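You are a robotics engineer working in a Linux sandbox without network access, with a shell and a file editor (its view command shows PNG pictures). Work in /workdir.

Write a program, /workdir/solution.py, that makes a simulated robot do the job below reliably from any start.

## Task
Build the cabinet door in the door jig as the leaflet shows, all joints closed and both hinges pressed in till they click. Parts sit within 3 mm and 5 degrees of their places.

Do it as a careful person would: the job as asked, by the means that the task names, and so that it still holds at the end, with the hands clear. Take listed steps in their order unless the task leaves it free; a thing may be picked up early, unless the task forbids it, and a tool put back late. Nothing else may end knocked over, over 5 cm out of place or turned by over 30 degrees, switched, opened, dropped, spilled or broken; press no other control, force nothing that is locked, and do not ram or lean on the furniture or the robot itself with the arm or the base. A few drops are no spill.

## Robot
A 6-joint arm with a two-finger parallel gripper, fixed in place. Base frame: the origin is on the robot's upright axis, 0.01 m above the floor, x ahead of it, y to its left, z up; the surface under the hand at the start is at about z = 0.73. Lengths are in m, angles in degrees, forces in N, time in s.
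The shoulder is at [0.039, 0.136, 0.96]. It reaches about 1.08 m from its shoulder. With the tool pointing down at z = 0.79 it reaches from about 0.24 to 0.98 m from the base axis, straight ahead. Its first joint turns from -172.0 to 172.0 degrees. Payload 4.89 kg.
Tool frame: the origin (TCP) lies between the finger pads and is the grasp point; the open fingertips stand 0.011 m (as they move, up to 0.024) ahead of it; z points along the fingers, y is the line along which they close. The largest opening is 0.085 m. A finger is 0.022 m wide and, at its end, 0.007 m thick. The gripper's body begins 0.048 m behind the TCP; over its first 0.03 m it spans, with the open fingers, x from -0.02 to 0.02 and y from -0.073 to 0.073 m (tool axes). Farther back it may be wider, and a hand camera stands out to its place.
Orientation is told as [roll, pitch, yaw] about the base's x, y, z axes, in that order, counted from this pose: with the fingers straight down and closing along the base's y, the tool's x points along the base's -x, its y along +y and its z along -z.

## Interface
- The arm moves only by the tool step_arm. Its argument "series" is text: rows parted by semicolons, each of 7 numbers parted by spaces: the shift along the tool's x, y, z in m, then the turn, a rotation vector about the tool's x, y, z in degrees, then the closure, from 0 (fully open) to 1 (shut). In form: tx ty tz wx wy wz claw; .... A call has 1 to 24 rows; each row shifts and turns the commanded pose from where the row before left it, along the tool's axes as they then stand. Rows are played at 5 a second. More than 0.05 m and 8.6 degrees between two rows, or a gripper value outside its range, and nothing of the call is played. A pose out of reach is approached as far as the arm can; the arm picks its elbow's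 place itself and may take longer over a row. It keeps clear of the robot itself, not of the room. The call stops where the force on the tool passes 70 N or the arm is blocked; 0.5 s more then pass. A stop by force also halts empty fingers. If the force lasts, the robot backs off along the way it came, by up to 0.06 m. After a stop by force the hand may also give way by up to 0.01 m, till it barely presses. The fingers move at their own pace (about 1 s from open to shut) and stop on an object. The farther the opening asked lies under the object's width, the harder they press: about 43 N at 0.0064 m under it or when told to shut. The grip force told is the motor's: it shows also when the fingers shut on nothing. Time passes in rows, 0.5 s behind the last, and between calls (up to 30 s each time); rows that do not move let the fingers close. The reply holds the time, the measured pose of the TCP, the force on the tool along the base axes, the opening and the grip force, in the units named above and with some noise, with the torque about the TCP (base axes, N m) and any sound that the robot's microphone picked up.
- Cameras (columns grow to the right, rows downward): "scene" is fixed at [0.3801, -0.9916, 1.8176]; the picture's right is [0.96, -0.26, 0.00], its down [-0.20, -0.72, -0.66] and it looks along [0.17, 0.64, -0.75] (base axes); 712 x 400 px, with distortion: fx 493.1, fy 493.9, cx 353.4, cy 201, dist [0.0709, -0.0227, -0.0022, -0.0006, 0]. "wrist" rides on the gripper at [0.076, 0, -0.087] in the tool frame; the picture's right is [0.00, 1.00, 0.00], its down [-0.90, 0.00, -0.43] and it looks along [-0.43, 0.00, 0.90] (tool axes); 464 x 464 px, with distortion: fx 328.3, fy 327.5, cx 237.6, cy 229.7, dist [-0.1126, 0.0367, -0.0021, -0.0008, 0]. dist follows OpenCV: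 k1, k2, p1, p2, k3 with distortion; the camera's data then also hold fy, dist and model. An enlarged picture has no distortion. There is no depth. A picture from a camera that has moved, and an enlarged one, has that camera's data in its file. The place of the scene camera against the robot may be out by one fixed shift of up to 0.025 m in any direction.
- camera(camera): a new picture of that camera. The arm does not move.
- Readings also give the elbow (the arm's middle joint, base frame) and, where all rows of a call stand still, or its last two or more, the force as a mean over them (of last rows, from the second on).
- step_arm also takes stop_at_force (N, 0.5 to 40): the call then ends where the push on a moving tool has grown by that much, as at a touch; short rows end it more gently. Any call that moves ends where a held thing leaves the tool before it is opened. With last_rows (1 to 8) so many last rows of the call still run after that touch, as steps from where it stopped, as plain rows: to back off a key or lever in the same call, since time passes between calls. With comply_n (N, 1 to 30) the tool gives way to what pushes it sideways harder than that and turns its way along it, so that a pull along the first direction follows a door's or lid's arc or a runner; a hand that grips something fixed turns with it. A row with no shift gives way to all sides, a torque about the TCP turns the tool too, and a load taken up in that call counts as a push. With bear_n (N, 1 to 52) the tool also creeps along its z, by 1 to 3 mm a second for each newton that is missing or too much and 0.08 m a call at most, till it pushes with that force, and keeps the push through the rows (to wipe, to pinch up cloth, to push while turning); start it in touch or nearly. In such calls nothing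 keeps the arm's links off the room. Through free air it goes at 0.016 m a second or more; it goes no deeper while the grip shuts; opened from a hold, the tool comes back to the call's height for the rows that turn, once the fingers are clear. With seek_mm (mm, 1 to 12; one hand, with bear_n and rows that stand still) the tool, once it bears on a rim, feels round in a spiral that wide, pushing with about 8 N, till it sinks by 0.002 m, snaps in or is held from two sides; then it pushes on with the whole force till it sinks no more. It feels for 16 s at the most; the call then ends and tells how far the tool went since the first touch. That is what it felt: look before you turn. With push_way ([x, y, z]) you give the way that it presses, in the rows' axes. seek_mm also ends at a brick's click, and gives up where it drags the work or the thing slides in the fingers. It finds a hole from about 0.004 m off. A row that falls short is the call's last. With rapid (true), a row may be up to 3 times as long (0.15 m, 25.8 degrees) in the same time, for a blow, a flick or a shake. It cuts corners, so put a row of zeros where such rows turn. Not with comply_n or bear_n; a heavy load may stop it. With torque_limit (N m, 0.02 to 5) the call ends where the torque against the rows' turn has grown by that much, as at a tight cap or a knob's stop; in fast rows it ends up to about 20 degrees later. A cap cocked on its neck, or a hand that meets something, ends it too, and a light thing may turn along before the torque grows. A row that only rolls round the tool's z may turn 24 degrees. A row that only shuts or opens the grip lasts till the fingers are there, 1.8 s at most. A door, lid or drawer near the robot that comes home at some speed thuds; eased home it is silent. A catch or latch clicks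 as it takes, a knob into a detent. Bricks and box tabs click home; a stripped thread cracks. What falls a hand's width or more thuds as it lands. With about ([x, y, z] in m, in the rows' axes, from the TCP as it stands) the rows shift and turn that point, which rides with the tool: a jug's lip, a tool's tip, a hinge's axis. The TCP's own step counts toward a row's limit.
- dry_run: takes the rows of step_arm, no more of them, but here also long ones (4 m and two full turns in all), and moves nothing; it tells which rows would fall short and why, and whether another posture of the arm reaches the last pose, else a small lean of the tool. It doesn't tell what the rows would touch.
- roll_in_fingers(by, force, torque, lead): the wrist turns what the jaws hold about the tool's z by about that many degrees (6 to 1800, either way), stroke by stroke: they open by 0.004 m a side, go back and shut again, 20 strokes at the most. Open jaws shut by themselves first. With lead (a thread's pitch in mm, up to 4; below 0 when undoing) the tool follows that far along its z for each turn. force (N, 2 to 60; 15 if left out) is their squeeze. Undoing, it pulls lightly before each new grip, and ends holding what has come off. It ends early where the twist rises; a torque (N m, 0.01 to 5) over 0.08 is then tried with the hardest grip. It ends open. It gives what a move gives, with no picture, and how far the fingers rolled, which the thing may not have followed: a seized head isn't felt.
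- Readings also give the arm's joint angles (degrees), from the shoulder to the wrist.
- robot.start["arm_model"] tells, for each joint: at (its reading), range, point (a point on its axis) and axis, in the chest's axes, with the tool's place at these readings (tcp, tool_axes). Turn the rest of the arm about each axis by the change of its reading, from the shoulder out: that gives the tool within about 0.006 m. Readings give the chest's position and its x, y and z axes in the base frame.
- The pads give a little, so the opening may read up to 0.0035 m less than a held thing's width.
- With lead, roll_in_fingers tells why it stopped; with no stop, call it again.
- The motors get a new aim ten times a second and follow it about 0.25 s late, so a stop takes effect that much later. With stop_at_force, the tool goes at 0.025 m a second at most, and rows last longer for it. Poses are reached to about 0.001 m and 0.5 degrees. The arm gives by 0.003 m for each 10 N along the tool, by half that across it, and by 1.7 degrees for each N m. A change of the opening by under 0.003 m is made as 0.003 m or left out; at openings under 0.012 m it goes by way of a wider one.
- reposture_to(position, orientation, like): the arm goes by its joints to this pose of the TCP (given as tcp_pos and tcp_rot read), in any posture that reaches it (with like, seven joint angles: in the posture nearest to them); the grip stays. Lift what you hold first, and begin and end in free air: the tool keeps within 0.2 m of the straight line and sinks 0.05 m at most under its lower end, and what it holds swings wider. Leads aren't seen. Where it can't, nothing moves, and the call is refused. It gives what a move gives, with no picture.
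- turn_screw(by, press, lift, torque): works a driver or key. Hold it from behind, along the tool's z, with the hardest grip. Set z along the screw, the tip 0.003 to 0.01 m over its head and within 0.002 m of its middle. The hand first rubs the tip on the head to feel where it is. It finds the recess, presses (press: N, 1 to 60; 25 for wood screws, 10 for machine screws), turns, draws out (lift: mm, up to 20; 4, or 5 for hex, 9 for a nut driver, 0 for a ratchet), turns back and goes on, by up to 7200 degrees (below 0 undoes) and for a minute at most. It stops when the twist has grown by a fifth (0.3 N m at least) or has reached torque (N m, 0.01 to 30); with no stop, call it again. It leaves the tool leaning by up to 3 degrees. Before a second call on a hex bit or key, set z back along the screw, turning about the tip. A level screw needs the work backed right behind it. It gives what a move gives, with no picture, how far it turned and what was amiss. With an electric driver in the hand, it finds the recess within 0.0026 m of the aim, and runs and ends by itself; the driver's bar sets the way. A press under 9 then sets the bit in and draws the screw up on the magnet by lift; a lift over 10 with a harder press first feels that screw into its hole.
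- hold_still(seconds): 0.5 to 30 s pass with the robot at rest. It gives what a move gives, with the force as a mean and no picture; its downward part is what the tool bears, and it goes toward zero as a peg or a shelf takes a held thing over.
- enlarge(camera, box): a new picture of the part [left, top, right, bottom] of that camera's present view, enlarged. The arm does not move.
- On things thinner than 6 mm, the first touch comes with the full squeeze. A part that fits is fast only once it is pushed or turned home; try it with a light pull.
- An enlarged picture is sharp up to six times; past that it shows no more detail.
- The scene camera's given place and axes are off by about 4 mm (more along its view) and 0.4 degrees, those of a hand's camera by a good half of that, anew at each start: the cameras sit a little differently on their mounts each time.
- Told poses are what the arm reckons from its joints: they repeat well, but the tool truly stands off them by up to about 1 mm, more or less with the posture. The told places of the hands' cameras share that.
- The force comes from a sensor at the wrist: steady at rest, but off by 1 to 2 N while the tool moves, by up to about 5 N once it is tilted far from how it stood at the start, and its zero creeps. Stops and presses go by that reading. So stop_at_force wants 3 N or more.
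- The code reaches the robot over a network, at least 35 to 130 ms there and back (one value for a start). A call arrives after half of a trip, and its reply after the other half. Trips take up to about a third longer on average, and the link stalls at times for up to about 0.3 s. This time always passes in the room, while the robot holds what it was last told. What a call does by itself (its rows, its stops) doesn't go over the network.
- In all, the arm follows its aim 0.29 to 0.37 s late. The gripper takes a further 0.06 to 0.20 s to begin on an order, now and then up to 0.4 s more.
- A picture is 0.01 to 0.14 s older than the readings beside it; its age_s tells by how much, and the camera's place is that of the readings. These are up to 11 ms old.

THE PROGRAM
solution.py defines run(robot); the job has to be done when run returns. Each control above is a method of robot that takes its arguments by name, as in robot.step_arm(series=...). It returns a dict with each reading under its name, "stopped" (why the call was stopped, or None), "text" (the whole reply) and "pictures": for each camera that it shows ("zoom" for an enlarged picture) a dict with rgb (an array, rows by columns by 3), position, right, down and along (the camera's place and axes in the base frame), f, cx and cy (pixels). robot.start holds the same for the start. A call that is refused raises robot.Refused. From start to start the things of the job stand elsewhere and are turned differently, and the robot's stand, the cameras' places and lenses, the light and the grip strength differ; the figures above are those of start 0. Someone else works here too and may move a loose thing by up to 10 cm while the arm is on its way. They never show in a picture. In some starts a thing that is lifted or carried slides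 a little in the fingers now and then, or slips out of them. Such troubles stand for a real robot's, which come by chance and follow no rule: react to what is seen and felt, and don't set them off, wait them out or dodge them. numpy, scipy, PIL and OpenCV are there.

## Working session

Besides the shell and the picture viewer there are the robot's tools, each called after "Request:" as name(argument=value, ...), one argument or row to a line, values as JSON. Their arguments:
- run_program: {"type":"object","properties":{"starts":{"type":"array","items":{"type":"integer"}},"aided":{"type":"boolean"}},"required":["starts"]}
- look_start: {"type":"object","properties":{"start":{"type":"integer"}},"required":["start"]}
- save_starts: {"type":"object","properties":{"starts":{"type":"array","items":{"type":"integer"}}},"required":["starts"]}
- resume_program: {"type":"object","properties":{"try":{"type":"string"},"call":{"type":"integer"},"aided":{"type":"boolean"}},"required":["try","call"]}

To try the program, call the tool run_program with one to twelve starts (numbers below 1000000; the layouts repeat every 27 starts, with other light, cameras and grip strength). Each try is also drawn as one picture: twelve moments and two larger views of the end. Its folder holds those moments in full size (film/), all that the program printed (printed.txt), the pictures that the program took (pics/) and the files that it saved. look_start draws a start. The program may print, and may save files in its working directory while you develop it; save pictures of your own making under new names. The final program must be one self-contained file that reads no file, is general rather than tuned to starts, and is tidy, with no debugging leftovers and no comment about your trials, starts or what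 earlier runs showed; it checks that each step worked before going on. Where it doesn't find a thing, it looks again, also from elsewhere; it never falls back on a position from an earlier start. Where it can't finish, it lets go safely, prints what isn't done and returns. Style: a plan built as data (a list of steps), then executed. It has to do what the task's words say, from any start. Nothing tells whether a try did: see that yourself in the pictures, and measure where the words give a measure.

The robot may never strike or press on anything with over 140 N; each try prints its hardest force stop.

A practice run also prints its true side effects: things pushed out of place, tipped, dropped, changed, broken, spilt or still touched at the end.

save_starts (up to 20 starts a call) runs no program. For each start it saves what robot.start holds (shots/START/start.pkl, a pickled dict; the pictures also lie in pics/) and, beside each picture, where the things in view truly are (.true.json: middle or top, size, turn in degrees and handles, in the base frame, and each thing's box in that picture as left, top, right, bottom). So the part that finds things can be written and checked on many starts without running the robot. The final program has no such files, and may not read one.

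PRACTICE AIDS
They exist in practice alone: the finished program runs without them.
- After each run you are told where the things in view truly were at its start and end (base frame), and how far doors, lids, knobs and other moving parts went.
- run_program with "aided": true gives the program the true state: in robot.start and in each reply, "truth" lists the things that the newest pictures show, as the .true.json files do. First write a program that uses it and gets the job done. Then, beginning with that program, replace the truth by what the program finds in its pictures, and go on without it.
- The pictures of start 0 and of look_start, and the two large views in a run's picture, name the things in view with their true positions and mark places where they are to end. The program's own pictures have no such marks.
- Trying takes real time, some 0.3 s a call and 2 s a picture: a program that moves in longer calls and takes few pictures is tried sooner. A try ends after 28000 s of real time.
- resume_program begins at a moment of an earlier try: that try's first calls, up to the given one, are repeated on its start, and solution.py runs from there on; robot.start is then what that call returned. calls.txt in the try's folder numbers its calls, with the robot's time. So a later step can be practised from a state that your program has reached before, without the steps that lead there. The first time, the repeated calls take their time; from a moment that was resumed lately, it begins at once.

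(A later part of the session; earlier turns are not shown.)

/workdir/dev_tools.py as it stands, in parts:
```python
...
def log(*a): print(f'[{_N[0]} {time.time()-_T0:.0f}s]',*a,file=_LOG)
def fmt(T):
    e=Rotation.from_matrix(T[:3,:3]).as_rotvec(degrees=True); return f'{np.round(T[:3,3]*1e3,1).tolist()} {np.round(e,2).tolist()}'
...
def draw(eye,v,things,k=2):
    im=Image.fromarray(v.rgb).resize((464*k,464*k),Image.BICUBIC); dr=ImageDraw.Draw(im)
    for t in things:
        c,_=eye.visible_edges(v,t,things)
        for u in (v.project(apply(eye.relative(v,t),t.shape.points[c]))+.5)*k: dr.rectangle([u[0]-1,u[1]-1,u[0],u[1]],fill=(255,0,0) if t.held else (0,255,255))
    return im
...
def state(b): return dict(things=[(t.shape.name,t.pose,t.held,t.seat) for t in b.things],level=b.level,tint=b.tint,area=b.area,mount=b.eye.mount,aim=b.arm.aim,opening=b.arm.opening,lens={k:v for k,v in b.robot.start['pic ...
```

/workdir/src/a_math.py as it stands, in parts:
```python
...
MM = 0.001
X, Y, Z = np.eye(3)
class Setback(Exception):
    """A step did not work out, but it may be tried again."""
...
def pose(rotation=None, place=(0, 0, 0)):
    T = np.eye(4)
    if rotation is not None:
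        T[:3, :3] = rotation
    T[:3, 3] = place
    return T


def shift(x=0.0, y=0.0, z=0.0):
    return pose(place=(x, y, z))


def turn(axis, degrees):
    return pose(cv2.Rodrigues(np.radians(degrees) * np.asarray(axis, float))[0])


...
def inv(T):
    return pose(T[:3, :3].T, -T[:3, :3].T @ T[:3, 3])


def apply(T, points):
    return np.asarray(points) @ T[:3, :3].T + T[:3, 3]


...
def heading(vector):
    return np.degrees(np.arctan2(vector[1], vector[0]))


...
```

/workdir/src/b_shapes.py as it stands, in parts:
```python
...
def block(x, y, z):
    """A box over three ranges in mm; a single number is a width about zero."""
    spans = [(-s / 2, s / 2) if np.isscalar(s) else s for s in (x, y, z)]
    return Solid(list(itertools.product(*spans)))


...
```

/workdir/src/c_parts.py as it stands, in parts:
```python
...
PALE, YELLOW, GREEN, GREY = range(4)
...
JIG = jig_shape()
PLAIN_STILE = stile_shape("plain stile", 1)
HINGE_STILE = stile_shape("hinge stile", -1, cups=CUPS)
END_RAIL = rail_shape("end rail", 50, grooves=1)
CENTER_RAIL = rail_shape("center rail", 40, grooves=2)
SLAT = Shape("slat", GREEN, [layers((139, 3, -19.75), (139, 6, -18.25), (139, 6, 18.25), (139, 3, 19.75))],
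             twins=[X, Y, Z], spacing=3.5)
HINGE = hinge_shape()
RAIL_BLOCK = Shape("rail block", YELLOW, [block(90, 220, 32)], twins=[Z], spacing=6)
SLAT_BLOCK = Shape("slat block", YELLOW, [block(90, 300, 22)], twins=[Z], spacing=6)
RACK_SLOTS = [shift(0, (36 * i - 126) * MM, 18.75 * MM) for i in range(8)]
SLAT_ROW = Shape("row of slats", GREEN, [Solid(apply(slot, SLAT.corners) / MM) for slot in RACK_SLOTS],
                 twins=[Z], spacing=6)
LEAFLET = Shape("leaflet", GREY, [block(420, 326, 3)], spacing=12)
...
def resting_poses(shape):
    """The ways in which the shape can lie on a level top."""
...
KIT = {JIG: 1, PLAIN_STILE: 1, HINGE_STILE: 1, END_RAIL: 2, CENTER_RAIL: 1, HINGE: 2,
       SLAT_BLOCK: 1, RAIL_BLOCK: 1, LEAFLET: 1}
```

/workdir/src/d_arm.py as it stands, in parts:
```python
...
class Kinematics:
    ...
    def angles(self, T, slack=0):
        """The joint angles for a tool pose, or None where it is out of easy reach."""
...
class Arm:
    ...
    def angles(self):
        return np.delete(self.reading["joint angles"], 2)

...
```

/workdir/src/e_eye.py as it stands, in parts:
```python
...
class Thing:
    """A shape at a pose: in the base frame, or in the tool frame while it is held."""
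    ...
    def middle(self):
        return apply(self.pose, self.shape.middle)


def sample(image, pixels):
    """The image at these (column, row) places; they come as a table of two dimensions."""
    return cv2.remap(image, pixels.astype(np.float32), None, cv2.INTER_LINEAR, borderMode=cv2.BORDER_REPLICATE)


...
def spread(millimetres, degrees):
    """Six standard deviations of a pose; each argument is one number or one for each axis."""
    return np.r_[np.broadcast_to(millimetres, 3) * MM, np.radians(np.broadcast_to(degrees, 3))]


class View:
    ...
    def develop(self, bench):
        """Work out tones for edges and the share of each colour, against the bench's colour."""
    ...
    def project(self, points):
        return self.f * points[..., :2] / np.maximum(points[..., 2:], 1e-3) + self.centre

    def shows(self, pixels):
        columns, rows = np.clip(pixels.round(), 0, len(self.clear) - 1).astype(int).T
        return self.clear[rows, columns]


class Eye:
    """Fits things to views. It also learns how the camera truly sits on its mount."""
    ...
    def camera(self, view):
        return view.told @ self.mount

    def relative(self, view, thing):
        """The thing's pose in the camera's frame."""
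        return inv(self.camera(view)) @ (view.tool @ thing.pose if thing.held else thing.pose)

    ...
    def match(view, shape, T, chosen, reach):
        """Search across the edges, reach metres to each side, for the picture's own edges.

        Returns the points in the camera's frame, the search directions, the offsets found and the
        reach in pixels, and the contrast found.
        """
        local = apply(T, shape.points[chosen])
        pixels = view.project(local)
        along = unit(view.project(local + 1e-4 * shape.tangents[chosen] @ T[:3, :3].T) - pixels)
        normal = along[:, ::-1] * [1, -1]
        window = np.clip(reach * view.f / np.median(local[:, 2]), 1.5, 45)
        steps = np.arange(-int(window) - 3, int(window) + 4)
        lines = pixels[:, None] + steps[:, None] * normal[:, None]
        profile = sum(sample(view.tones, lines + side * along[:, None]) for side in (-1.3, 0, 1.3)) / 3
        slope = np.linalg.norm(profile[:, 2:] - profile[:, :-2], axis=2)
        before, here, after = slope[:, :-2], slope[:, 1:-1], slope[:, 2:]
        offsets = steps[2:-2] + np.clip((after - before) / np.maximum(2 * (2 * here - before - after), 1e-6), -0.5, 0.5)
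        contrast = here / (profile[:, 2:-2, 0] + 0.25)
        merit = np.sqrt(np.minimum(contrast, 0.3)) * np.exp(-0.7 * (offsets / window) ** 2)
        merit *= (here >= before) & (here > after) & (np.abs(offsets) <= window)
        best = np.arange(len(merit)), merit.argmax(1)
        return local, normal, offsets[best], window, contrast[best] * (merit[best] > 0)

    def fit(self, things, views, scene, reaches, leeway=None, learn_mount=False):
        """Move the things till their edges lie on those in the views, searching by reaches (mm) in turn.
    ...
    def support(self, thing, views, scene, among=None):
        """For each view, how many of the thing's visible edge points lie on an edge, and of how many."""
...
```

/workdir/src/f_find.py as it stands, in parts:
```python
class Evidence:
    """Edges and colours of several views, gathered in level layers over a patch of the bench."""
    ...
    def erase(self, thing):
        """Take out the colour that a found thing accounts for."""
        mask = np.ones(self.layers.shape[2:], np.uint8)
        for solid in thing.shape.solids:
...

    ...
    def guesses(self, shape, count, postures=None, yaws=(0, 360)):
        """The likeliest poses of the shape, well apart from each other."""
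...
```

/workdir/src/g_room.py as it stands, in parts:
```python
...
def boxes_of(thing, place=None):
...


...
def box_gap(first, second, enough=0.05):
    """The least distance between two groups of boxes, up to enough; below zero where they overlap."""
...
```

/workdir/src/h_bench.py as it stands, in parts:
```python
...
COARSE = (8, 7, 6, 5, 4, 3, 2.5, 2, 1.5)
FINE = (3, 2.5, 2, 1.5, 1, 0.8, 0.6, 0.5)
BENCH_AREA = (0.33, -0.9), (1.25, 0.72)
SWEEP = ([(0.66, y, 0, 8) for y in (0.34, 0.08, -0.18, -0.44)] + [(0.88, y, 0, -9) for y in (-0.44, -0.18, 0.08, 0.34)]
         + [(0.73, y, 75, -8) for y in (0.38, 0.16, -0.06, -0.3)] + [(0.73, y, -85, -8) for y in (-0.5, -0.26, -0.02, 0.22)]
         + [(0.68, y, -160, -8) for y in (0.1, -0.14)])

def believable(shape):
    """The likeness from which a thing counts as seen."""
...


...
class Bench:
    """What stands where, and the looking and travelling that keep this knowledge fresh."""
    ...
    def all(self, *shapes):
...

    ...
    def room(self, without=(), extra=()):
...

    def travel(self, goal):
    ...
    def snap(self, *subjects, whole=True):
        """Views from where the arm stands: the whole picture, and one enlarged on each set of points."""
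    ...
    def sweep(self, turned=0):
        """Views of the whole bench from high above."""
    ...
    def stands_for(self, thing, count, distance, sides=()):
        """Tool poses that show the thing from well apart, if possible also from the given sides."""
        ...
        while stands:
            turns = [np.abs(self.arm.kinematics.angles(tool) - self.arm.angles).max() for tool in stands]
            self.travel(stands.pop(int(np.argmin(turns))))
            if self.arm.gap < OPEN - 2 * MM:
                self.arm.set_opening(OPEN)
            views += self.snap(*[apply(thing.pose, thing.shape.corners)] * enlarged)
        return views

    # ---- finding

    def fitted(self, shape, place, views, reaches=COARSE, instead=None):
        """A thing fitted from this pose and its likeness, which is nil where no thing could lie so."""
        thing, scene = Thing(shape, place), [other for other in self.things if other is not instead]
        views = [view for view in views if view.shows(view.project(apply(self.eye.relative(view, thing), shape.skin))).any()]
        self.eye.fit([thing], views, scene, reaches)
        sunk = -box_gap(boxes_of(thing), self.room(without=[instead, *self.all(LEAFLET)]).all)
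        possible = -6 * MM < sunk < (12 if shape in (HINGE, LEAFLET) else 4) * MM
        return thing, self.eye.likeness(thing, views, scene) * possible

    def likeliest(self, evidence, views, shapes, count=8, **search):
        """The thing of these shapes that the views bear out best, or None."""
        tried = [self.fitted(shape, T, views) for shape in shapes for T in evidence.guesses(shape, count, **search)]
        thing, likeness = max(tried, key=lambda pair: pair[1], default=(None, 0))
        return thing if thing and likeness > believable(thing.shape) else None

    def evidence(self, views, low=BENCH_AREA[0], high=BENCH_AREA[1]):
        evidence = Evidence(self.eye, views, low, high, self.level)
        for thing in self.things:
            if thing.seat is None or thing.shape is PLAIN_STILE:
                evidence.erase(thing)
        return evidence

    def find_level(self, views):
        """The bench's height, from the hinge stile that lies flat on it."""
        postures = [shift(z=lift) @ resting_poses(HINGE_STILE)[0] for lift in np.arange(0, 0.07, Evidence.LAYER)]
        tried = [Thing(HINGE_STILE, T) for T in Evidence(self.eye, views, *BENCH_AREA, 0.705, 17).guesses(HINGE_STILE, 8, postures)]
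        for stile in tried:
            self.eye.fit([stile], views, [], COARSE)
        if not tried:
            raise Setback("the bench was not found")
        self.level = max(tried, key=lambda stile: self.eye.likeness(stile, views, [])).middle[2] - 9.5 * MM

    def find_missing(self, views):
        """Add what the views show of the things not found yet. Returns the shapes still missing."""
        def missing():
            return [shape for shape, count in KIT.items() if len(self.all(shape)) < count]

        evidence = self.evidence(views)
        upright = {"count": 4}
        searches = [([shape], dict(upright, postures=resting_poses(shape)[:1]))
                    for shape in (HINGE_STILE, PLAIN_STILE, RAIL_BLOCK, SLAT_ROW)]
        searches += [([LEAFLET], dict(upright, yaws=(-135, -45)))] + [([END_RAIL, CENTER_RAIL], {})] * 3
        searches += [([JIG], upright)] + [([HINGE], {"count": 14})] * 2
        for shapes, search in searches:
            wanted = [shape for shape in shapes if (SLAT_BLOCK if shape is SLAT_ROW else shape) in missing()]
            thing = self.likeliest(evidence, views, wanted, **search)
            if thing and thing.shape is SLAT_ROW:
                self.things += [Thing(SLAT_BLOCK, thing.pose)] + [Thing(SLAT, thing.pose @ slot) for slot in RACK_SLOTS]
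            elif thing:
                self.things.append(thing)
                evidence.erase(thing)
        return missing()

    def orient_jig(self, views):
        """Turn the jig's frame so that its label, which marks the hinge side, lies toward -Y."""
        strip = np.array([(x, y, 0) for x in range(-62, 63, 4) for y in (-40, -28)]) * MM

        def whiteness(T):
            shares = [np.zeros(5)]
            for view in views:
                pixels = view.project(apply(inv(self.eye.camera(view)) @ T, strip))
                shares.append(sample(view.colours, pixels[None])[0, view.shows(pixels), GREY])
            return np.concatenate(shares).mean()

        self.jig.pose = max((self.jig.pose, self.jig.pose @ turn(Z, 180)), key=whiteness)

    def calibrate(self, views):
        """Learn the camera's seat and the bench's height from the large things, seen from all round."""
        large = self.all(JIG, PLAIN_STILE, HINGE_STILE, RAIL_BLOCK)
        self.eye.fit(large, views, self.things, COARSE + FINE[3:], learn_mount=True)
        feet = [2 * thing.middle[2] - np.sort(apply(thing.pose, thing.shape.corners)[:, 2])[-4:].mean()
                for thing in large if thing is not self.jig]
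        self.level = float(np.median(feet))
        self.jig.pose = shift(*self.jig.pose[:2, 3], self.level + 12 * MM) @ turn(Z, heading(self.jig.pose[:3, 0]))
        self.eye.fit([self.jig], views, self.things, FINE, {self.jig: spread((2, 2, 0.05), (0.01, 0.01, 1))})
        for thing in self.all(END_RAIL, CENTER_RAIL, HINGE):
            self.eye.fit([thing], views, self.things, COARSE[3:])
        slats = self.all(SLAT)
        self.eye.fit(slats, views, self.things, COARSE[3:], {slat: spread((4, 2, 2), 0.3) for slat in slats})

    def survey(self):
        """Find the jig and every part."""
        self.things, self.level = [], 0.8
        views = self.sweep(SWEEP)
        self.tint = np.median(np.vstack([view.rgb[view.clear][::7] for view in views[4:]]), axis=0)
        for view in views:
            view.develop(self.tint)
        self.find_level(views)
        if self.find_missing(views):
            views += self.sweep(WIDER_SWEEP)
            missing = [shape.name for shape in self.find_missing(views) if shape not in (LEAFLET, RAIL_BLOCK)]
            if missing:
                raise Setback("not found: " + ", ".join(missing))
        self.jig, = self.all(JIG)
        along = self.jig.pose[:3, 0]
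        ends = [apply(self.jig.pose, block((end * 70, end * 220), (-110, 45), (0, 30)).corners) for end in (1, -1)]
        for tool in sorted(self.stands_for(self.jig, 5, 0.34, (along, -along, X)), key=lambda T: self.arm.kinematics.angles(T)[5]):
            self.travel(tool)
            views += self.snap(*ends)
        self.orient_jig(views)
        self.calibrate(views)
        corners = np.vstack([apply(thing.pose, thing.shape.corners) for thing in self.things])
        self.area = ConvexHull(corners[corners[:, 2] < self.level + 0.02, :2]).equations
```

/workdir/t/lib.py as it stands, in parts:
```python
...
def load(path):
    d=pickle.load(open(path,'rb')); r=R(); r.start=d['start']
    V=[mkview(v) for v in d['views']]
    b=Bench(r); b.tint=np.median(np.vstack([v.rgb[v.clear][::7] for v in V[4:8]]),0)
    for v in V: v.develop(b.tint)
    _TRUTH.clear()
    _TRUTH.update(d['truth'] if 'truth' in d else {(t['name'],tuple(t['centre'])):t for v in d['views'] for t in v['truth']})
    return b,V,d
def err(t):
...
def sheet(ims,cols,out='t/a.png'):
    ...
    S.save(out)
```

```bash
cd /workdir && python3 - <<'EOF'
p='src/h_bench.py'; s=open(p).read()
a=s.index('    # ---- finding')
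s=s[:a]+'''    # ---- finding

    def showing(self, thing, views, most=8):
        """Those views that show most of the thing."""
        def shown(view):
            local = apply(self.eye.relative(view, thing), thing.shape.skin)
            return view.shows(view.project(local)).mean() / np.linalg.norm(local.mean(0))

        return [view for view in sorted(views, key=shown, reverse=True)[:most] if shown(view) > 0]

    def fitted(self, shape, place, views, reaches=COARSE, instead=None):
        """A thing fitted from this pose and its likeness, which is nil where it would lie inside another."""
        thing, scene = Thing(shape, place), [other for other in self.things if other is not instead]
        views = self.showing(thing, views)
        self.eye.fit([thing], views, scene, reaches, {thing: STANDING} if shape in FURNITURE else None)
        sunk = -box_gap(boxes_of(thing), self.room(without=[instead, *self.all(LEAFLET)]).all)
        return thing, self.eye.likeness(thing, views, scene) * (sunk < (14 if shape in (HINGE, LEAFLET, SLAT) else 4) * MM)

    def likeliest(self, evidence, views, shapes, count=10, **search):
        """The thing of these shapes that the views bear out best, or None."""
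        tried = [self.fitted(shape, T, views) for shape in shapes for T in evidence.guesses(shape, count, **search)]
        thing, likeness = max(tried, key=lambda pair: pair[1], default=(None, 0))
        return thing if thing and likeness > believable(thing.shape) else None

    def evidence(self, views, low=BENCH_AREA[0], high=BENCH_AREA[1]):
        evidence = Evidence(self.eye, views, low, high, self.level)
        for thing in self.things:
            if thing.seat is None or thing.shape is PLAIN_STILE:
                evidence.erase(thing)
        return evidence

    def find_level(self, views):
        """The bench's height and, roughly, the camera's seat, from the hinge stile that lies flat on the bench."""
        alike = views[:8]
        postures = [shift(z=lift) @ resting_poses(HINGE_STILE)[0] for lift in np.arange(0, 0.07, Evidence.LAYER)]
        tried = [Thing(HINGE_STILE, T) for T in Evidence(self.eye, alike, *BENCH_AREA, 0.705, 17).guesses(HINGE_STILE, 8, postures)]
        if not tried:
            raise Setback("the bench was not found")
        for stile in tried:
            self.eye.fit([stile], alike, [], COARSE)
        stile = max(tried, key=lambda stile: self.eye.likeness(stile, alike, []))
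        self.eye.fit([stile], views, [], (12, 12, 10) + COARSE, learn_mount=True)
        self.level = stile.middle[2] - 9.5 * MM

    def find_missing(self, views):
        """Add what the views show of the things not found yet. Returns the shapes still missing."""
        def missing():
            return [shape for shape, count in KIT.items() if len(self.all(shape)) < count]

        evidence = self.evidence(views)
        searches = [([shape], {"count": 5, "postures": resting_poses(shape)})
                    for shape in (HINGE_STILE, PLAIN_STILE, JIG, RAIL_BLOCK, SLAT_ROW)]
        searches += [([LEAFLET], {"count": 4, "yaws": (-135, -45)})]
        searches += [([END_RAIL, CENTER_RAIL], {})] * 3 + [([HINGE], {"count": 20})] * 2
        for shapes, search in searches:
            wanted = [shape for shape in shapes if (SLAT_BLOCK if shape is SLAT_ROW else shape) in missing()]
            thing = self.likeliest(evidence, views, wanted, **search)
            if thing and thing.shape is SLAT_ROW:
                self.things += [Thing(SLAT_BLOCK, thing.pose)] + [Thing(SLAT, thing.pose @ slot) for slot in RACK_SLOTS]
            elif thing:
                self.things.append(thing)
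                evidence.erase(thing)
        return missing()

    def orient_jig(self, views):
        """Turn the jig's frame so that its label, which marks the hinge side, lies toward -Y."""
        strip = np.array([(x, y, 0) for x in range(-62, 63, 4) for y in (-40, -28)]) * MM

        def whiteness(T):
            shares = [np.zeros(5)]
            for view in views:
                pixels = view.project(apply(inv(self.eye.camera(view)) @ T, strip))
                shares.append(sample(view.colours, pixels[None])[0, view.shows(pixels), GREY])
            return np.concatenate(shares).mean()

        self.jig.pose = max((self.jig.pose, self.jig.pose @ turn(Z, 180)), key=whiteness)

    def calibrate(self, views):
        """Learn the camera's seat and the bench's height from the large things, seen from all round."""
        large = self.all(JIG, PLAIN_STILE, HINGE_STILE, RAIL_BLOCK, END_RAIL, CENTER_RAIL)
        self.eye.fit(large, views, self.things, FINE, learn_mount=True)
        feet = [2 * thing.middle[2] - np.sort(apply(thing.pose, thing.shape.corners)[:, 2])[-4:].mean()
                for thing in self.all(PLAIN_STILE, HINGE_STILE, RAIL_BLOCK)]
        self.level = float(np.median(feet))
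        self.jig.pose = shift(*self.jig.pose[:2, 3], self.level + 12 * MM) @ turn(Z, heading(self.jig.pose[:3, 0]))
        self.eye.fit([self.jig], views, self.things, FINE, {self.jig: spread((2, 2, 0.05), (0.01, 0.01, 1))})
        slats = self.all(SLAT)
        self.eye.fit(slats, views, self.things, COARSE[3:], {slat: spread((4, 1, 1), 0.3) for slat in slats})

    def identify(self, views):
        self.tint = np.median(np.vstack([view.rgb[view.clear][::7] for view in views]), axis=0)
        for view in views:
            view.develop(self.tint)
        self.find_level(views)
        return self.find_missing(views)

    def survey(self):
        """Find the jig and every part."""
        self.things, self.level = [], 0.8
        views = self.sweep()
        if self.identify(views):
            views += self.sweep(turned=35)
            missing = [shape.name for shape in self.find_missing(views) if shape not in (LEAFLET, RAIL_BLOCK)]
            if missing:
                raise Setback("not found: " + ", ".join(missing))
        self.jig, = self.all(JIG)
        along = self.jig.pose[:3, 0]
        ends = [apply(self.jig.pose, block((end * 70, end * 220), (-110, 45), (0, 30)).corners) for end in (1, -1)]
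        for tool in sorted(self.stands_for(self.jig, 3, 0.34, (along, -along)), key=lambda T: -self.arm.kinematics.angles(T)[5]):
            self.travel(tool)
            views += self.snap(*ends)
        self.orient_jig(views)
        self.calibrate(views)
        corners = np.vstack([apply(thing.pose, thing.shape.corners) for thing in self.things])
        self.area = ConvexHull(corners[corners[:, 2] < self.level + 0.02, :2]).equations


'''
s=s.replace("BENCH_AREA =","STANDING = spread((10, 10, 0.4), (0.1, 0.1, 6))\nFURNITURE = JIG, RAIL_BLOCK, SLAT_BLOCK, SLAT_ROW\nBENCH_AREA =")
open(p,'w').write(s)
EOF
cat > t/f3.py <<'EOF'
exec(open('/workdir/t/lib.py').read())
names=[a for a in sys.argv[1:] if not a.isdigit() and '/' not in a]
_f=Bench.fitted
def fitted(s,shape,place,views,**k):
    t,l=_f(s,shape,place,views,**k)
    if shape.name in names:
        sunk=-box_gap(boxes_of(t), s.room(without=s.all(LEAFLET)).all)
        print('  ',shape.name,'guess err %.1f fit err %.1f like %.2f raw %.2f sunk %.1f'%(err(Thing(shape,place)),err(t),l,s.eye.likeness(t,views,s.things),sunk*1e3),fmt(t.pose))
    return t,l
Bench.fitted=fitted
for a in sys.argv[1:]:
    if a in names: continue
    b,V,d=load(f'runs/010_start{a}/survey.pkl' if a.isdigit() else a); t0=time.time()
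    m=b.identify(V[:18])
    if b.all(JIG): b.jig,=b.all(JIG); b.orient_jig(V); b.calibrate(V)
    print(a,'%.0fs'%(time.time()-t0),'level %.4f'%b.level,[x.name for x in m],fmt(b.eye.mount),b.jig and fmt(b.jig.pose))
    print('   ',', '.join(f'{t.shape.name[:6]} {b.eye.likeness(t,b.showing(t,V),b.things):.2f}/{err(t):.1f}' for t in b.things if t.shape is not SLAT),'slats',np.array([err(t) for t in b.all(SLAT)]).round(1),flush=True)
    pickle.dump(state(b),open(f't/state{a if a.isdigit() else "x"}.pkl','wb'))
EOF
export OMP_NUM_THREADS=1 OPENBLAS_NUM_THREADS=1; (python3 t/f3.py 0 1 2 3 4 5 > t/o1.txt 2>&1 &  python3 t/f3.py 6 7 8 9 10 11 > t/o2.txt 2>&1; wait); cat t/o1.txt t/o2.txt
```

```text
0 39s level 0.7312 [] [-1.6, 0.0, -2.7] [0.06, 0.07, -0.02] [758.2, -105.6, 743.2] [-0.0, 0.0, -87.28]
    hinge  0.93/98.0, plain  0.91/96.8, door j 0.75/0.0, rail b 0.86/1.0, slat b 0.15/1.3, leafle 0.97/19.5, end ra 0.93/0.6, end ra 0.89/1.3, center 0.81/1.1, cup hi 0.76/1.5, cup hi 0.73/1.2 slats [1.2 1.3 1.2 1.6 1.3 1.1 0.7 0.8]
1 43s level 0.7297 [] [0.8, 1.2, -2.3] [0.11, 0.32, -0.08] [756.3, -48.4, 741.7] [-0.0, 0.0, -84.56]
    hinge  0.95/114.4, plain  0.95/114.0, door j 0.71/0.0, rail b 0.92/0.7, slat b 0.01/2.1, leafle 0.62/9.8, end ra 0.92/0.9, end ra 0.88/1.8, center 0.84/0.9, cup hi 0.72/1.7, cup hi 0.63/2.0 slats [0.1 0.5 0.2 1.  0.6 0.4 0.4 0.7]
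2 41s level 0.7315 [] [-0.3, 0.5, -2.1] [0.05, 0.13, 0.01] [771.3, -251.5, 743.4] [-0.0, 0.0, -94.57]
    hinge  0.96/1.9, plain  0.96/1.9, door j 0.79/0.0, rail b 0.93/2.5, slat b 0.00/1.4, leafle 0.95/18.1, end ra 0.88/1.9, end ra 0.86/2.2, center 0.82/2.6, cup hi 0.81/2.6, cup hi 0.80/289.2 slats [1.8 1.6 2.3 1.9 1.4 1.1 1.7 1. ]
3 38s level 0.7491 [] [1.8, -1.9, 1.8] [-0.08, 0.19, 0.1] [735.1, -73.3, 761.0] [-0.0, 0.0, -85.19]
    hinge  0.92/0.8, plain  0.73/0.5, door j 0.58/0.0, rail b 0.93/0.4, slat b 0.07/0.1, leafle 0.97/18.0, end ra 0.90/0.6, end ra 0.84/1.0, center 0.82/0.4, cup hi 0.77/1.7, cup hi 0.77/1.4 slats [0.3 0.8 0.2 0.9 0.8 0.8 0.8 1. ]
4 37s level 0.7374 [] [0.7, 0.4, 2.3] [-0.15, -0.07, -0.05] [806.6, -189.4, 749.4] [-0.0, 0.0, -93.35]
    hinge  0.91/109.7, plain  0.84/107.9, door j 0.59/0.0, rail b 0.93/1.9, slat b 0.00/1.1, leafle 0.90/0.0, center 0.87/1.8, end ra 0.87/2.1, end ra 0.84/1.3, cup hi 0.69/1.3, cup hi 0.67/0.8 slats [1.3 1.5 1.2 1.3 1.1 1.3 1.9 1. ]
5 37s level 0.7336 [] [2.3, -0.2, -2.1] [-0.03, -0.22, -0.16] [826.4, -105.5, 745.5] [-0.0, 0.0, -89.48]
    hinge  0.97/106.8, plain  0.94/107.8, door j 0.59/0.0, rail b 0.92/1.5, slat b 0.03/0.9, leafle 0.97/0.0, end ra 0.96/1.1, end ra 0.91/1.4, center 0.90/0.8, cup hi 0.80/1.3, cup hi 0.78/2.1 slats [2.1 1.6 1.9 2.2 2.4 1.7 1.6 1.7]
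6 43s level 0.7357 [] [0.5, 0.4, -2.3] [0.02, 0.27, 0.12] [752.9, -278.2, 747.6] [-0.0, -0.0, -95.85]
    hinge  0.96/2.1, plain  0.96/2.2, door j 0.52/0.0, rail b 0.93/2.7, slat b 0.00/2.9, leafle 0.96/19.4, end ra 0.90/2.3, end ra 0.89/2.4, center 0.80/2.2, cup hi 0.77/2.0, cup hi 0.73/2.5 slats [2.5 2.4 3.8 3.3 2.8 2.1 2.2 3.4]
7 38s level 0.7437 [] [-1.1, 0.3, -4.3] [0.05, -0.18, -0.13] [853.9, -54.3, 755.7] [-0.0, 0.01, -86.25]
    hinge  0.96/1.3, plain  0.98/1.4, door j 0.59/0.0, rail b 0.95/2.1, slat b 0.11/2.1, leafle 0.83/0.0, end ra 0.90/1.6, end ra 0.89/2.1, center 0.86/1.4, cup hi 0.83/2.8, cup hi 0.77/2.9 slats [2.3 2.5 1.9 2.2 2.2 2.2 2.4 2.2]
8 41s level 0.7350 [] [-0.3, 1.6, -3.7] [0.12, 0.01, 0.28] [855.1, -159.1, 746.9] [-0.01, 0.0, -96.35]
    hinge  0.95/1.0, plain  0.98/1.2, door j 0.77/0.0, rail b 0.86/0.5, slat b 0.01/0.9, leafle 0.96/0.0, end ra 0.93/0.9, end ra 0.88/0.5, center 0.76/0.8, cup hi 0.74/1.4, cup hi 0.72/0.8 slats [0.6 0.2 0.8 1.  0.6 1.  1.2 0.8]
numpy/_core/fromnumeric.py:3860: RuntimeWarning: Mean of empty slice.
  return _methods._mean(a, axis=axis, dtype=dtype,
numpy/_core/_methods.py:144: RuntimeWarning: invalid value encountered in scalar divide
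  ret = ret.dtype.type(ret / rcount)
numpy/linalg/_linalg.py:2431: RuntimeWarning: invalid value encountered in det
  r = _umath_linalg.det(a, signature=signature)
Traceback (most recent call last):
  File "/workdir/t/f3.py", line 16, in <module>
    print(a,'%.0fs'%(time.time()-t0),'level %.4f'%b.level,[x.name for x in m],fmt(b.eye.mount),b.jig and fmt(b.jig.pose))
                                                                                                         ~~~^^^^^^^^^^^^
  File "<string>", line 7, in fmt
  File "scipy/spatial/transform/_rotation.pyx", line 1159, in scipy.spatial.transform._rotation.Rotation.from_matrix
numpy.linalg.LinAlgError: SVD did not converge
```

```bash
cd /workdir && sed -i 's/"postures": resting_poses(shape)})/"postures": resting_poses(shape)[:1]})/' src/h_bench.py && sed -i "s/^    return b,V,d/    _TRUTH.update({(t['name'],tuple(t['centre'])):t for t in d['start'].get('truth',[])})\n    return b,V,d/" t/lib.py && cat > t/x.py <<'EOF'
exec(open('/workdir/t/lib.py').read())
b,V,d=load('runs/010_start9/survey.pkl')
print([t for t in _TRUTH.values() if t['name']=='slat block'][:1])
alike=V[:8]
postures = [shift(z=lift) @ resting_poses(HINGE_STILE)[0] for lift in np.arange(0, 0.07, Evidence.LAYER)]
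tried = [Thing(HINGE_STILE, T) for T in Evidence(b.eye, alike, *BENCH_AREA, 0.705, 17).guesses(HINGE_STILE, 8, postures)]
for t in tried:
    p=fmt(t.pose); b.eye.fit([t],alike,[],COARSE); print(p,fmt(t.pose),b.eye.likeness(t,alike,[]))
sheet([Image.fromarray(v.rgb).resize((310,310)) for v in V],6)
EOF
python3 t/x.py
```

```text
[{'name': 'slat block', 'centre': [0.629, -0.509, 0.742], 'size': [0.09, 0.3, 0.022], 'yaw': -90.0, 'tilt': 0, 'foot_top_z': [0.731, 0.753]}]
[499.9, -79.7, 738.5] [-68.93, 69.82, -69.82] [499.7, -78.9, 738.8] [-69.45, 70.46, -69.63] 0.452154896015428
[502.4, -77.2, 750.5] [-68.93, 69.82, -69.82] [500.0, -78.4, 739.8] [-69.26, 69.93, -70.01] 0.43471615647155476
[502.5, -77.7, 744.5] [-69.17, -69.46, 69.46] [501.5, -78.7, 743.3] [-66.9, -65.76, 71.26] 0.5276276364428424
[500.1, -80.3, 738.5] [-69.85, -68.39, 68.39] [498.9, -78.4, 737.2] [-60.66, -60.53, 72.87] 0.5809446755072765
[494.9, -69.7, 720.5] [-68.93, 69.82, -69.82] [495.3, -71.6, 725.0] [-77.53, 78.67, -64.02] 0.5010198074846961
[507.4, -77.2, 768.5] [-68.93, 69.82, -69.82] [504.1, -77.1, 753.8] [-67.14, 70.6, -69.25] 0.4855765947574559
[510.0, -80.2, 768.5] [-69.17, -69.46, 69.46] [505.1, -80.2, 756.2] [-65.17, -64.01, 72.85] 0.45809520915505264
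[509.9, -59.7, 768.5] [-68.93, 69.82, -69.82] [509.8, -61.0, 768.6] [-68.55, 71.13, -69.26] 0.16218497729451903
```

View /workdir/t/a.png

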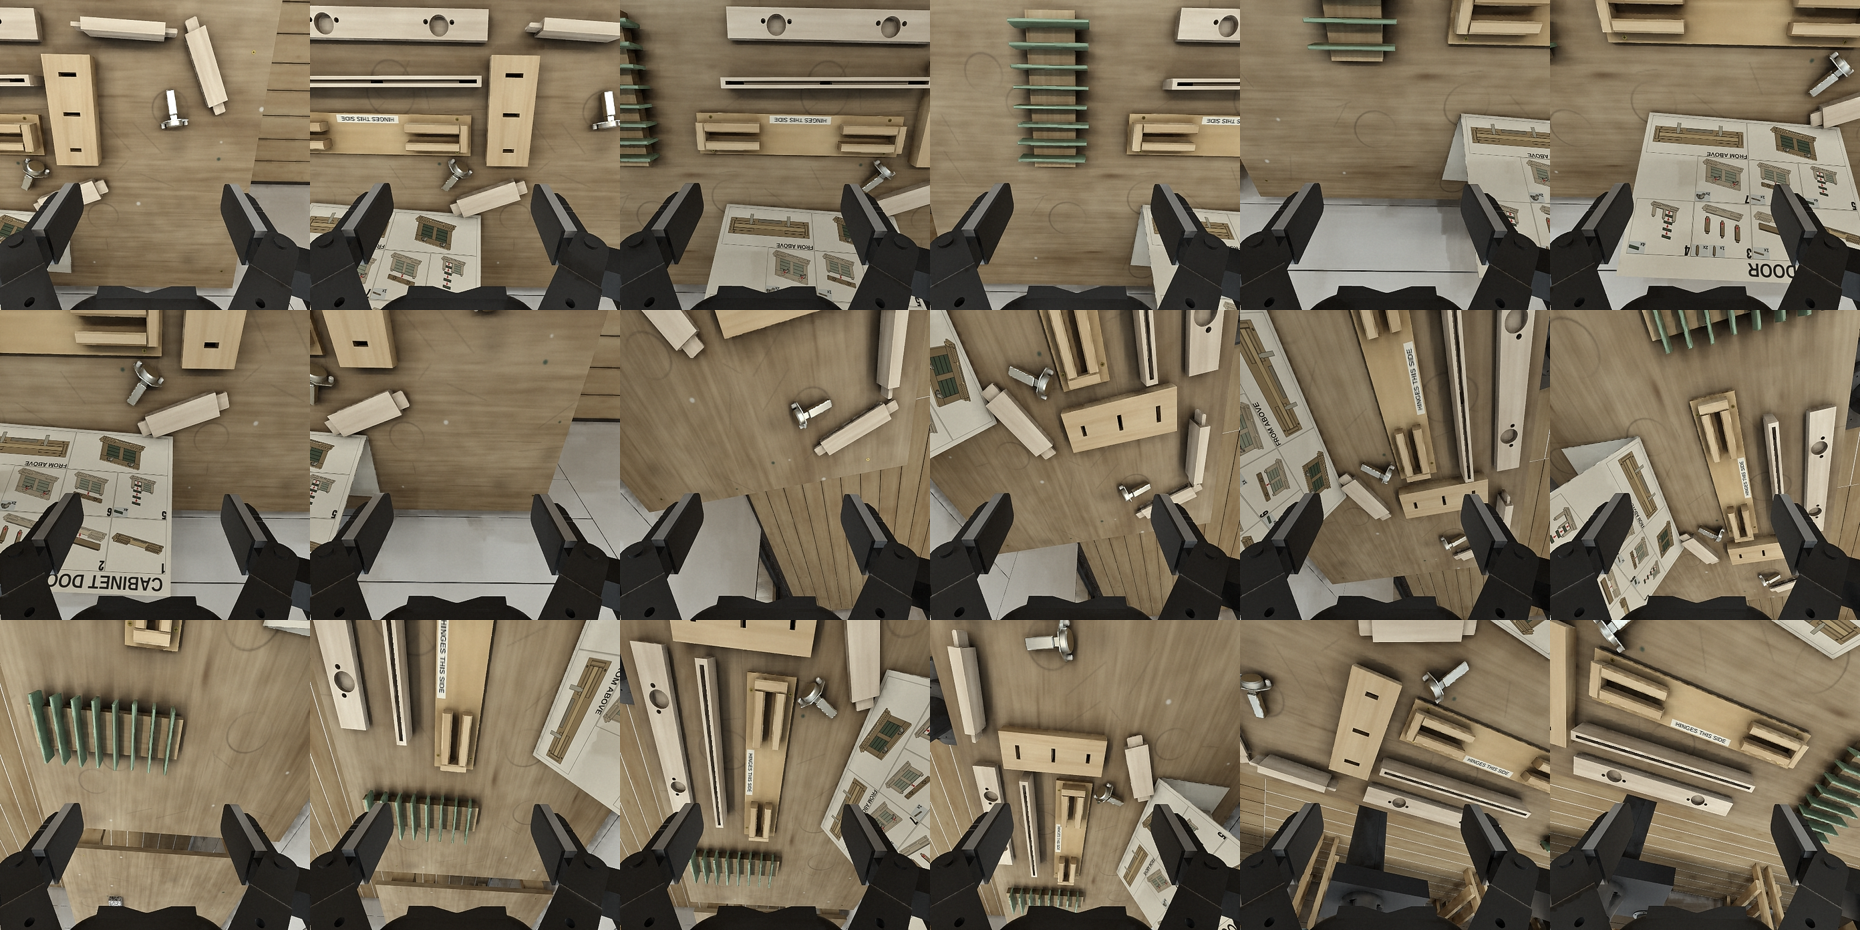

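```bash
cd /workdir && cat > t/col.py <<'EOF'
exec(open('/workdir/t/lib.py').read())
for s in range(12):
    b,V,d=load(f'runs/010_start{s}/survey.pkl')
    def stat(P):
        o=[]
        for v in V:
            px=v.project(apply(inv(v.told),P)); k=v.shows(px)
            c=sample(cv2.GaussianBlur(v.rgb.astype(np.float32),(0,0),.9),px[None])[0][k]
            r,g,bl=np.log((c+8)/(b.tint+8)).T; o.append(np.c_[c.mean(1)/b.tint.mean(),bl-r,g-(r+bl)/2])
        o=np.vstack(o); q=np.percentile(o,[10,50,90],axis=0); return ' '.join('%.2f/%.2f/%.2f'%tuple(q[:,i]) for i in (0,1))+' %.3f'%q[1,2]
    out=[]
    for n in ('hinge stile','rail block','door slat'):
        t=[x for x in _TRUTH.values() if x['name']==n][0]
        T=shift(*t['centre'])@turn(Z,t['yaw']); sx,sy,sz=t['size']
        P=apply(T,[(x*sx,y*sy,sz/2 if n!='door slat' else .012) for x in (np.linspace(-.15,.15,8) if n!='rail block' else (-.35,-.3,.3,.35)) for y in np.linspace(-.25,.25,4)])
        out.append(stat(P))
    print(s,b.tint,'%.2f'%np.log((b.tint[0]+8)/(b.tint[2]+8)),' | '.join(out))
EOF
python3 t/col.py
```

```text
0 [141. 117.  87.] 0.45 1.51/1.67/1.75 0.21/0.22/0.23 -0.032 | 1.35/1.43/1.48 0.02/0.03/0.06 0.004 | 0.83/1.23/1.29 0.21/0.32/0.34 0.075
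1 [158. 133. 101.] 0.42 1.52/1.62/1.70 0.19/0.20/0.22 -0.036 | 1.33/1.45/1.50 0.00/0.02/0.04 -0.001 | 0.51/0.88/1.21 0.22/0.32/0.37 0.088
2 [112.  99.  79.] 0.32 1.67/1.80/1.88 0.18/0.19/0.20 -0.031 | 1.40/1.48/1.58 -0.01/0.01/0.03 0.003 | 0.85/1.18/1.46 0.24/0.30/0.34 0.089
3 [135. 117.  92.] 0.36 1.54/1.61/1.68 0.20/0.21/0.22 -0.037 | 1.42/1.53/1.60 0.03/0.05/0.07 -0.007 | 0.35/0.80/1.19 0.12/0.23/0.31 0.101
4 [139. 119.  93.] 0.38 1.65/1.71/1.76 0.19/0.20/0.21 -0.034 | 1.32/1.40/1.48 0.00/0.02/0.04 -0.001 | 0.90/1.14/1.23 0.28/0.31/0.34 0.079
5 [130. 105.  81.] 0.44 1.71/1.81/1.89 0.19/0.20/0.21 -0.025 | 1.45/1.53/1.62 0.01/0.03/0.04 0.006 | 0.75/1.20/1.38 0.26/0.31/0.35 0.093
6 [134. 113.  88.] 0.39 1.58/1.68/1.78 0.18/0.19/0.21 -0.031 | 1.35/1.44/1.53 -0.00/0.02/0.04 -0.003 | 0.55/0.69/1.14 0.17/0.25/0.33 0.084
7 [138. 115.  87.] 0.43 1.61/1.76/1.87 0.20/0.21/0.23 -0.036 | 1.32/1.47/1.56 0.00/0.02/0.04 0.001 | 0.59/1.16/1.23 0.18/0.29/0.34 0.098
8 [146. 139. 112.] 0.25 1.57/1.66/1.77 0.20/0.21/0.22 -0.031 | 1.29/1.44/1.54 0.00/0.03/0.04 -0.002 | 0.97/1.15/1.24 0.20/0.28/0.32 0.070
9 [136. 121.  94.] 0.34 1.42/1.62/1.68 0.16/0.17/0.19 -0.033 | 1.32/1.45/1.54 -0.00/0.01/0.02 -0.006 | 0.56/0.62/1.19 0.23/0.30/0.32 0.124
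10 [134. 117.  93.] 0.34 1.57/1.69/1.80 0.18/0.19/0.20 -0.027 | 1.34/1.44/1.54 0.00/0.02/0.04 0.000 | 0.95/1.23/1.35 0.27/0.31/0.33 0.079
11 [145. 129. 105.] 0.30 1.52/1.57/1.63 0.16/0.17/0.18 -0.021 | 1.28/1.37/1.43 -0.02/-0.01/0.01 0.008 | 0.93/1.17/1.28 0.07/0.26/0.34 0.077
```

```bash
cd /workdir && cat >> t/x.py <<'EOF'
t=tried[0]; print(b.eye.support(t,alike,[]))
ims=[draw(b.eye,v,[t],3).crop((0,0,1392,260)) for v in V[1:3]]
ims+=[Image.fromarray((v.colours[...,[0,2,3]]*255).astype(np.uint8)).resize((1392,1392)).crop((0,0,1392,260)) for v in V[1:3]]
sheet(ims,1)
EOF
python3 t/x.py | tail -9
```

```text
[509.9, -59.7, 768.5] [-68.93, 69.82, -69.82] [509.8, -61.0, 768.6] [-68.55, 71.13, -69.26] 0.16218497729451903
[[ 41.819  87.   ]
 [145.152 340.   ]
 [171.306 382.   ]
 [ 78.505 149.   ]
 [  0.      0.   ]
 [  0.      0.   ]
 [  0.      0.   ]
 [  0.      0.   ]]
```

View /workdir/t/a.png

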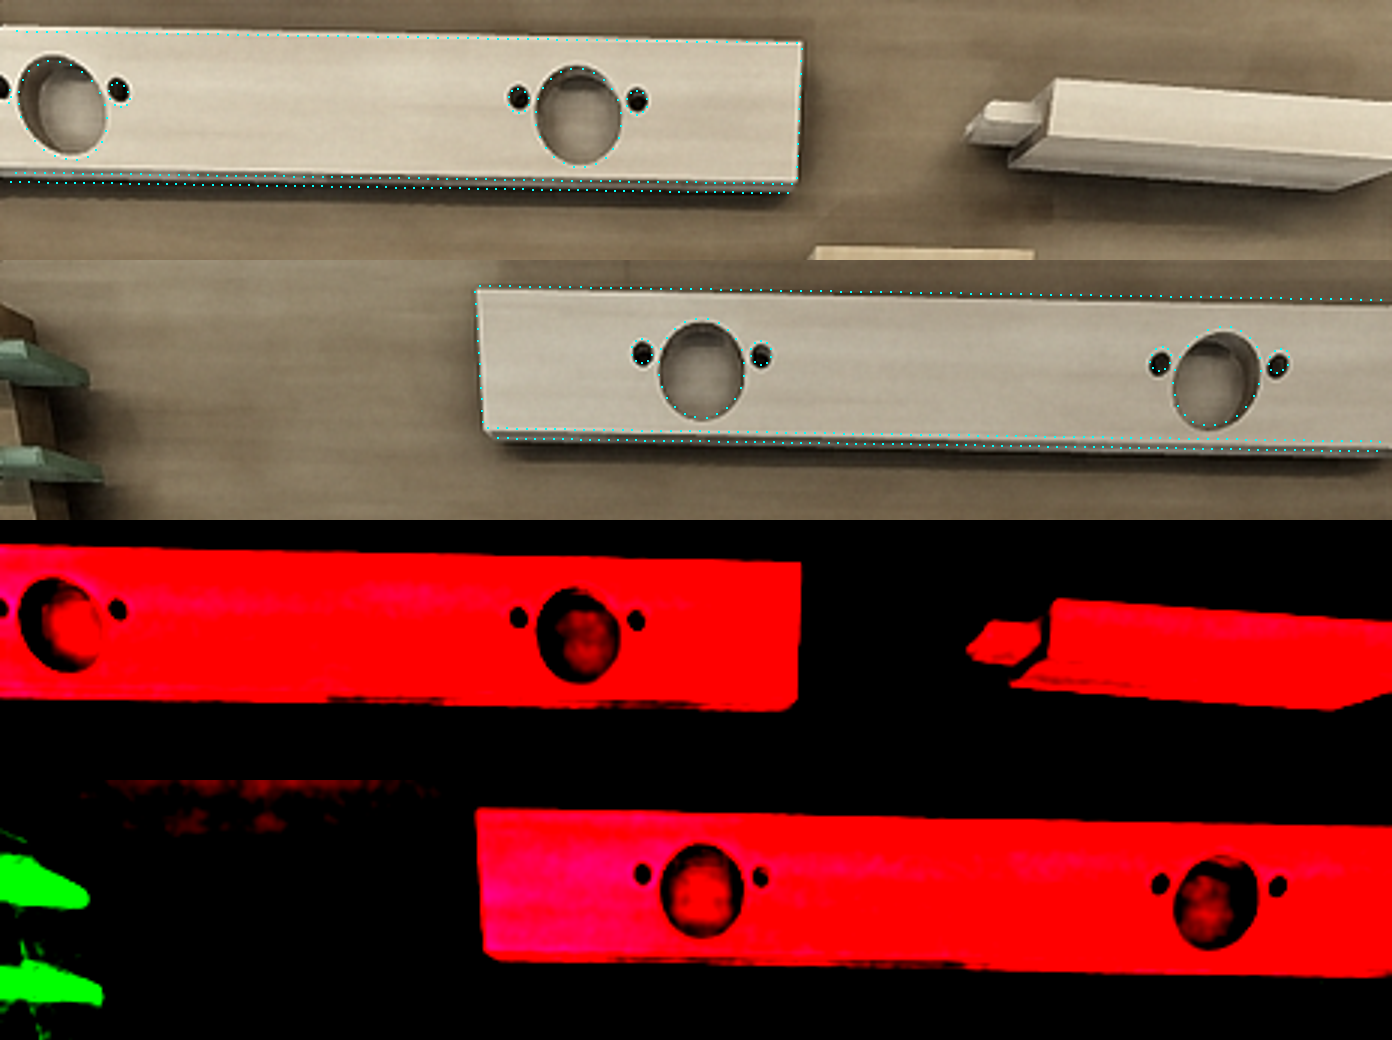

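```bash
cd /workdir && python3 - <<'EOF'
p='src/h_bench.py'; s=open(p).read()
a=s.index('        alike = views[:8]'); e=s.index('    def find_missing')
s=s[:a]+'''        postures = [shift(z=lift) @ resting_poses(HINGE_STILE)[0] for lift in np.arange(0, 0.07, Evidence.LAYER)]
        tried = []
        for place in Evidence(self.eye, views, *BENCH_AREA, 0.705, 17).guesses(HINGE_STILE, 4, postures):
            for end_for_end in (0, 180):
                eye, stile = Eye(), Thing(HINGE_STILE, place @ turn(Y, end_for_end))
                eye.fit([stile], views, [], (12, 12, 10) + COARSE, {stile: spread(10, (0.3, 6, 0.3))}, learn_mount=True)
                tried.append((eye.likeness(stile, views, []), eye, stile))
        likeness, eye, stile = max(tried, key=lambda item: item[0], default=(0, None, None))
        if likeness < believable(HINGE_STILE):
            raise Setback("the bench was not found")
        self.eye, self.level = eye, stile.middle[2] - 9.5 * MM

'''+s[e:]
s=s.replace('(0.66, y, 0, 8)','(0.62, y, 0, 8)').replace('(0.88, y, 0, -9)','(0.83, y, 0, -6)').replace('(0.73, y, 75, -8)','(0.7, y, 75, -4)').replace('(0.73, y, -85, -8)','(0.72, y, -85, -4)').replace('(0.68, y, -160, -8)','(0.72, y, -160, -4)')
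open(p,'w').write(s)
p='src/e_eye.py'; s=open(p).read()
s=s.replace('''        merit *= (here >= before) & (here > after) & (np.abs(offsets) <= window)
''','''        halo = here < 0.35 * cv2.dilate(slope, np.ones((1, 7), np.uint8))[:, 1:-1]
        merit *= (here >= before) & (here > after) & ~halo & (np.abs(offsets) <= window)
''')
open(p,'w').write(s)
EOF
export OMP_NUM_THREADS=1 OPENBLAS_NUM_THREADS=1; (python3 t/f3.py 0 1 2 3 4 5 > t/o1.txt 2>&1 &  python3 t/f3.py 6 7 8 9 10 11 > t/o2.txt 2>&1; wait); cat t/o1.txt t/o2.txt
```

```text
0 38s level 0.7310 [] [-1.6, 0.0, -2.7] [0.06, 0.07, -0.01] [758.2, -105.6, 743.0] [0.0, 0.0, -87.28]
    hinge  0.87/0.7, plain  0.95/1.9, door j 0.72/0.0, rail b 0.86/1.0, slat b 0.14/1.4, leafle 0.97/19.4, end ra 0.92/0.6, end ra 0.88/1.4, center 0.75/1.1, cup hi 0.74/1.6, cup hi 0.69/1.2 slats [1.2 1.3 1.2 1.7 1.4 1.1 0.7 0.8]
1 43s level 0.7295 [] [0.8, 1.1, -2.3] [0.1, 0.31, -0.08] [756.3, -48.4, 741.5] [-0.0, -0.0, -84.56]
    hinge  0.96/1.0, plain  0.97/0.4, door j 0.68/0.0, rail b 0.91/0.8, slat b 0.00/1.4, leafle 0.95/16.1, end ra 0.92/0.9, center 0.83/1.0, end ra 0.82/2.0, cup hi 0.75/1.4, cup hi 0.74/1.9 slats [1.9 1.1 1.5 1.5 2.1 1.2 1.7 1.4]
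2 42s level 0.7314 [] [-0.3, 0.4, -2.1] [0.05, 0.13, 0.01] [771.3, -251.5, 743.4] [-0.0, 0.0, -94.57]
    hinge  0.96/2.0, plain  0.96/1.9, door j 0.75/0.0, rail b 0.93/2.5, slat b 0.00/1.4, leafle 0.96/18.1, end ra 0.87/2.0, end ra 0.84/2.3, center 0.79/2.6, cup hi 0.79/289.5, cup hi 0.78/2.6 slats [1.8 1.7 2.3 2.  1.4 1.1 1.8 1. ]
3 39s level 0.7491 [] [1.8, -1.8, 1.8] [-0.08, 0.18, 0.1] [735.0, -73.3, 761.1] [-0.0, 0.0, -85.19]
    hinge  0.89/0.7, plain  0.73/0.5, door j 0.54/0.0, rail b 0.93/0.4, slat b 0.07/0.0, leafle 0.97/18.3, end ra 0.87/0.6, end ra 0.84/1.0, center 0.82/0.4, cup hi 0.76/1.7, cup hi 0.75/1.4 slats [0.3 0.8 0.2 0.9 0.8 0.8 0.8 0.8]
4 40s level 0.7358 [] [0.6, -0.0, 3.1] [-0.14, -0.05, -0.05] [806.7, -189.5, 747.7] [0.0, 0.0, -93.34]
    hinge  0.79/0.6, plain  0.96/1.1, door j 0.57/0.0, rail b 0.93/1.1, slat b 0.00/1.1, leafle 0.84/0.0, center 0.87/0.6, end ra 0.86/1.2, end ra 0.83/0.6, cup hi 0.71/1.1, cup hi 0.66/1.0 slats [1.  1.  0.9 1.2 0.9 1.  1.6 1. ]
5 43s level 0.7331 [] [2.3, -0.3, -1.9] [-0.04, -0.21, -0.16] [826.4, -105.5, 745.1] [-0.0, 0.0, -89.47]
    hinge  0.95/0.4, plain  0.99/1.2, door j 0.53/0.0, rail b 0.90/1.6, slat b 0.03/1.1, leafle 0.97/0.0, end ra 0.94/1.3, end ra 0.90/1.5, center 0.89/1.0, cup hi 0.77/1.4, cup hi 0.74/2.2 slats [2.3 1.7 2.1 2.3 2.5 1.9 1.8 1.9]
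6 43s level 0.7357 [] [0.5, 0.4, -2.3] [0.02, 0.27, 0.12] [752.9, -278.2, 747.6] [-0.0, -0.0, -95.85]
    hinge  0.96/2.1, plain  0.96/2.2, door j 0.50/0.0, rail b 0.93/2.7, slat b 0.00/2.8, leafle 0.96/19.4, end ra 0.88/2.3, end ra 0.88/2.4, center 0.77/2.1, cup hi 0.74/2.0, cup hi 0.70/2.4 slats [2.5 2.4 3.8 3.3 2.8 2.1 2.2 3.5]
7 38s level 0.7438 [] [-1.1, 0.3, -4.3] [0.05, -0.18, -0.13] [853.8, -54.3, 755.7] [-0.0, 0.01, -86.25]
    hinge  0.96/1.3, plain  0.98/1.3, door j 0.53/0.0, rail b 0.92/2.1, slat b 0.11/2.0, leafle 0.81/0.0, end ra 0.89/2.0, end ra 0.88/1.5, center 0.83/1.3, cup hi 0.82/2.8, cup hi 0.74/2.9 slats [2.3 2.4 1.9 2.1 2.1 2.1 2.4 2.1]
8 41s level 0.7350 [] [-0.3, 1.6, -3.7] [0.12, 0.01, 0.28] [855.1, -159.1, 746.9] [-0.01, 0.0, -96.35]
    hinge  0.95/1.0, plain  0.98/1.2, door j 0.71/0.0, rail b 0.86/0.5, slat b 0.01/0.9, leafle 0.96/0.0, end ra 0.93/0.9, end ra 0.85/0.5, center 0.74/0.7, cup hi 0.71/1.5, cup hi 0.69/1.0 slats [0.6 0.2 0.8 1.  0.7 1.  1.2 0.8]
9 43s level 0.7295 [] [2.6, -0.5, -1.4] [-0.06, 0.32, -0.54] [709.2, -130.1, 741.5] [0.0, 0.0, -90.63]
    hinge  0.99/1.7, plain  0.76/1.8, door j 0.77/0.0, rail b 0.92/1.8, slat b 0.00/0.4, leafle 0.90/14.4, end ra 0.96/1.8, end ra 0.92/1.8, center 0.77/2.4, cup hi 0.75/1.1, cup hi 0.73/2.0 slats [1.4 1.3 1.8 1.4 1.4 1.3 2.1 1.7]
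10 43s level 0.7446 [] [-1.8, 1.3, -3.6] [0.01, 0.14, -0.1] [794.3, -117.6, 756.6] [-0.0, 0.0, -93.75]
    hinge  0.93/1.3, plain  0.97/1.7, door j 0.51/0.0, rail b 0.90/1.7, slat b 0.00/0.9, leafle 0.78/9.8, end ra 0.87/1.4, end ra 0.87/0.6, center 0.79/1.3, cup hi 0.76/1.4, cup hi 0.73/1.1 slats [0.8 1.  0.5 0.9 0.4 1.  0.7 0.5]
11 45s level 0.7440 ['end rail'] [-0.3, 0.3, -8.4] [-0.21, -0.29, 0.09] [730.1, -38.2, 755.9] [0.0, 0.0, -92.51]
    hinge  0.92/1.7, plain  0.96/2.2, door j 0.57/0.0, rail b 0.90/2.1, slat b 0.00/1.6, leafle 0.75/0.0, end ra 0.86/1.8, center 0.81/1.9, cup hi 0.70/1.4, cup hi 0.69/2.5 slats [0.9 1.  1.1 1.3 1.  0.8 1.1 0.7]
```

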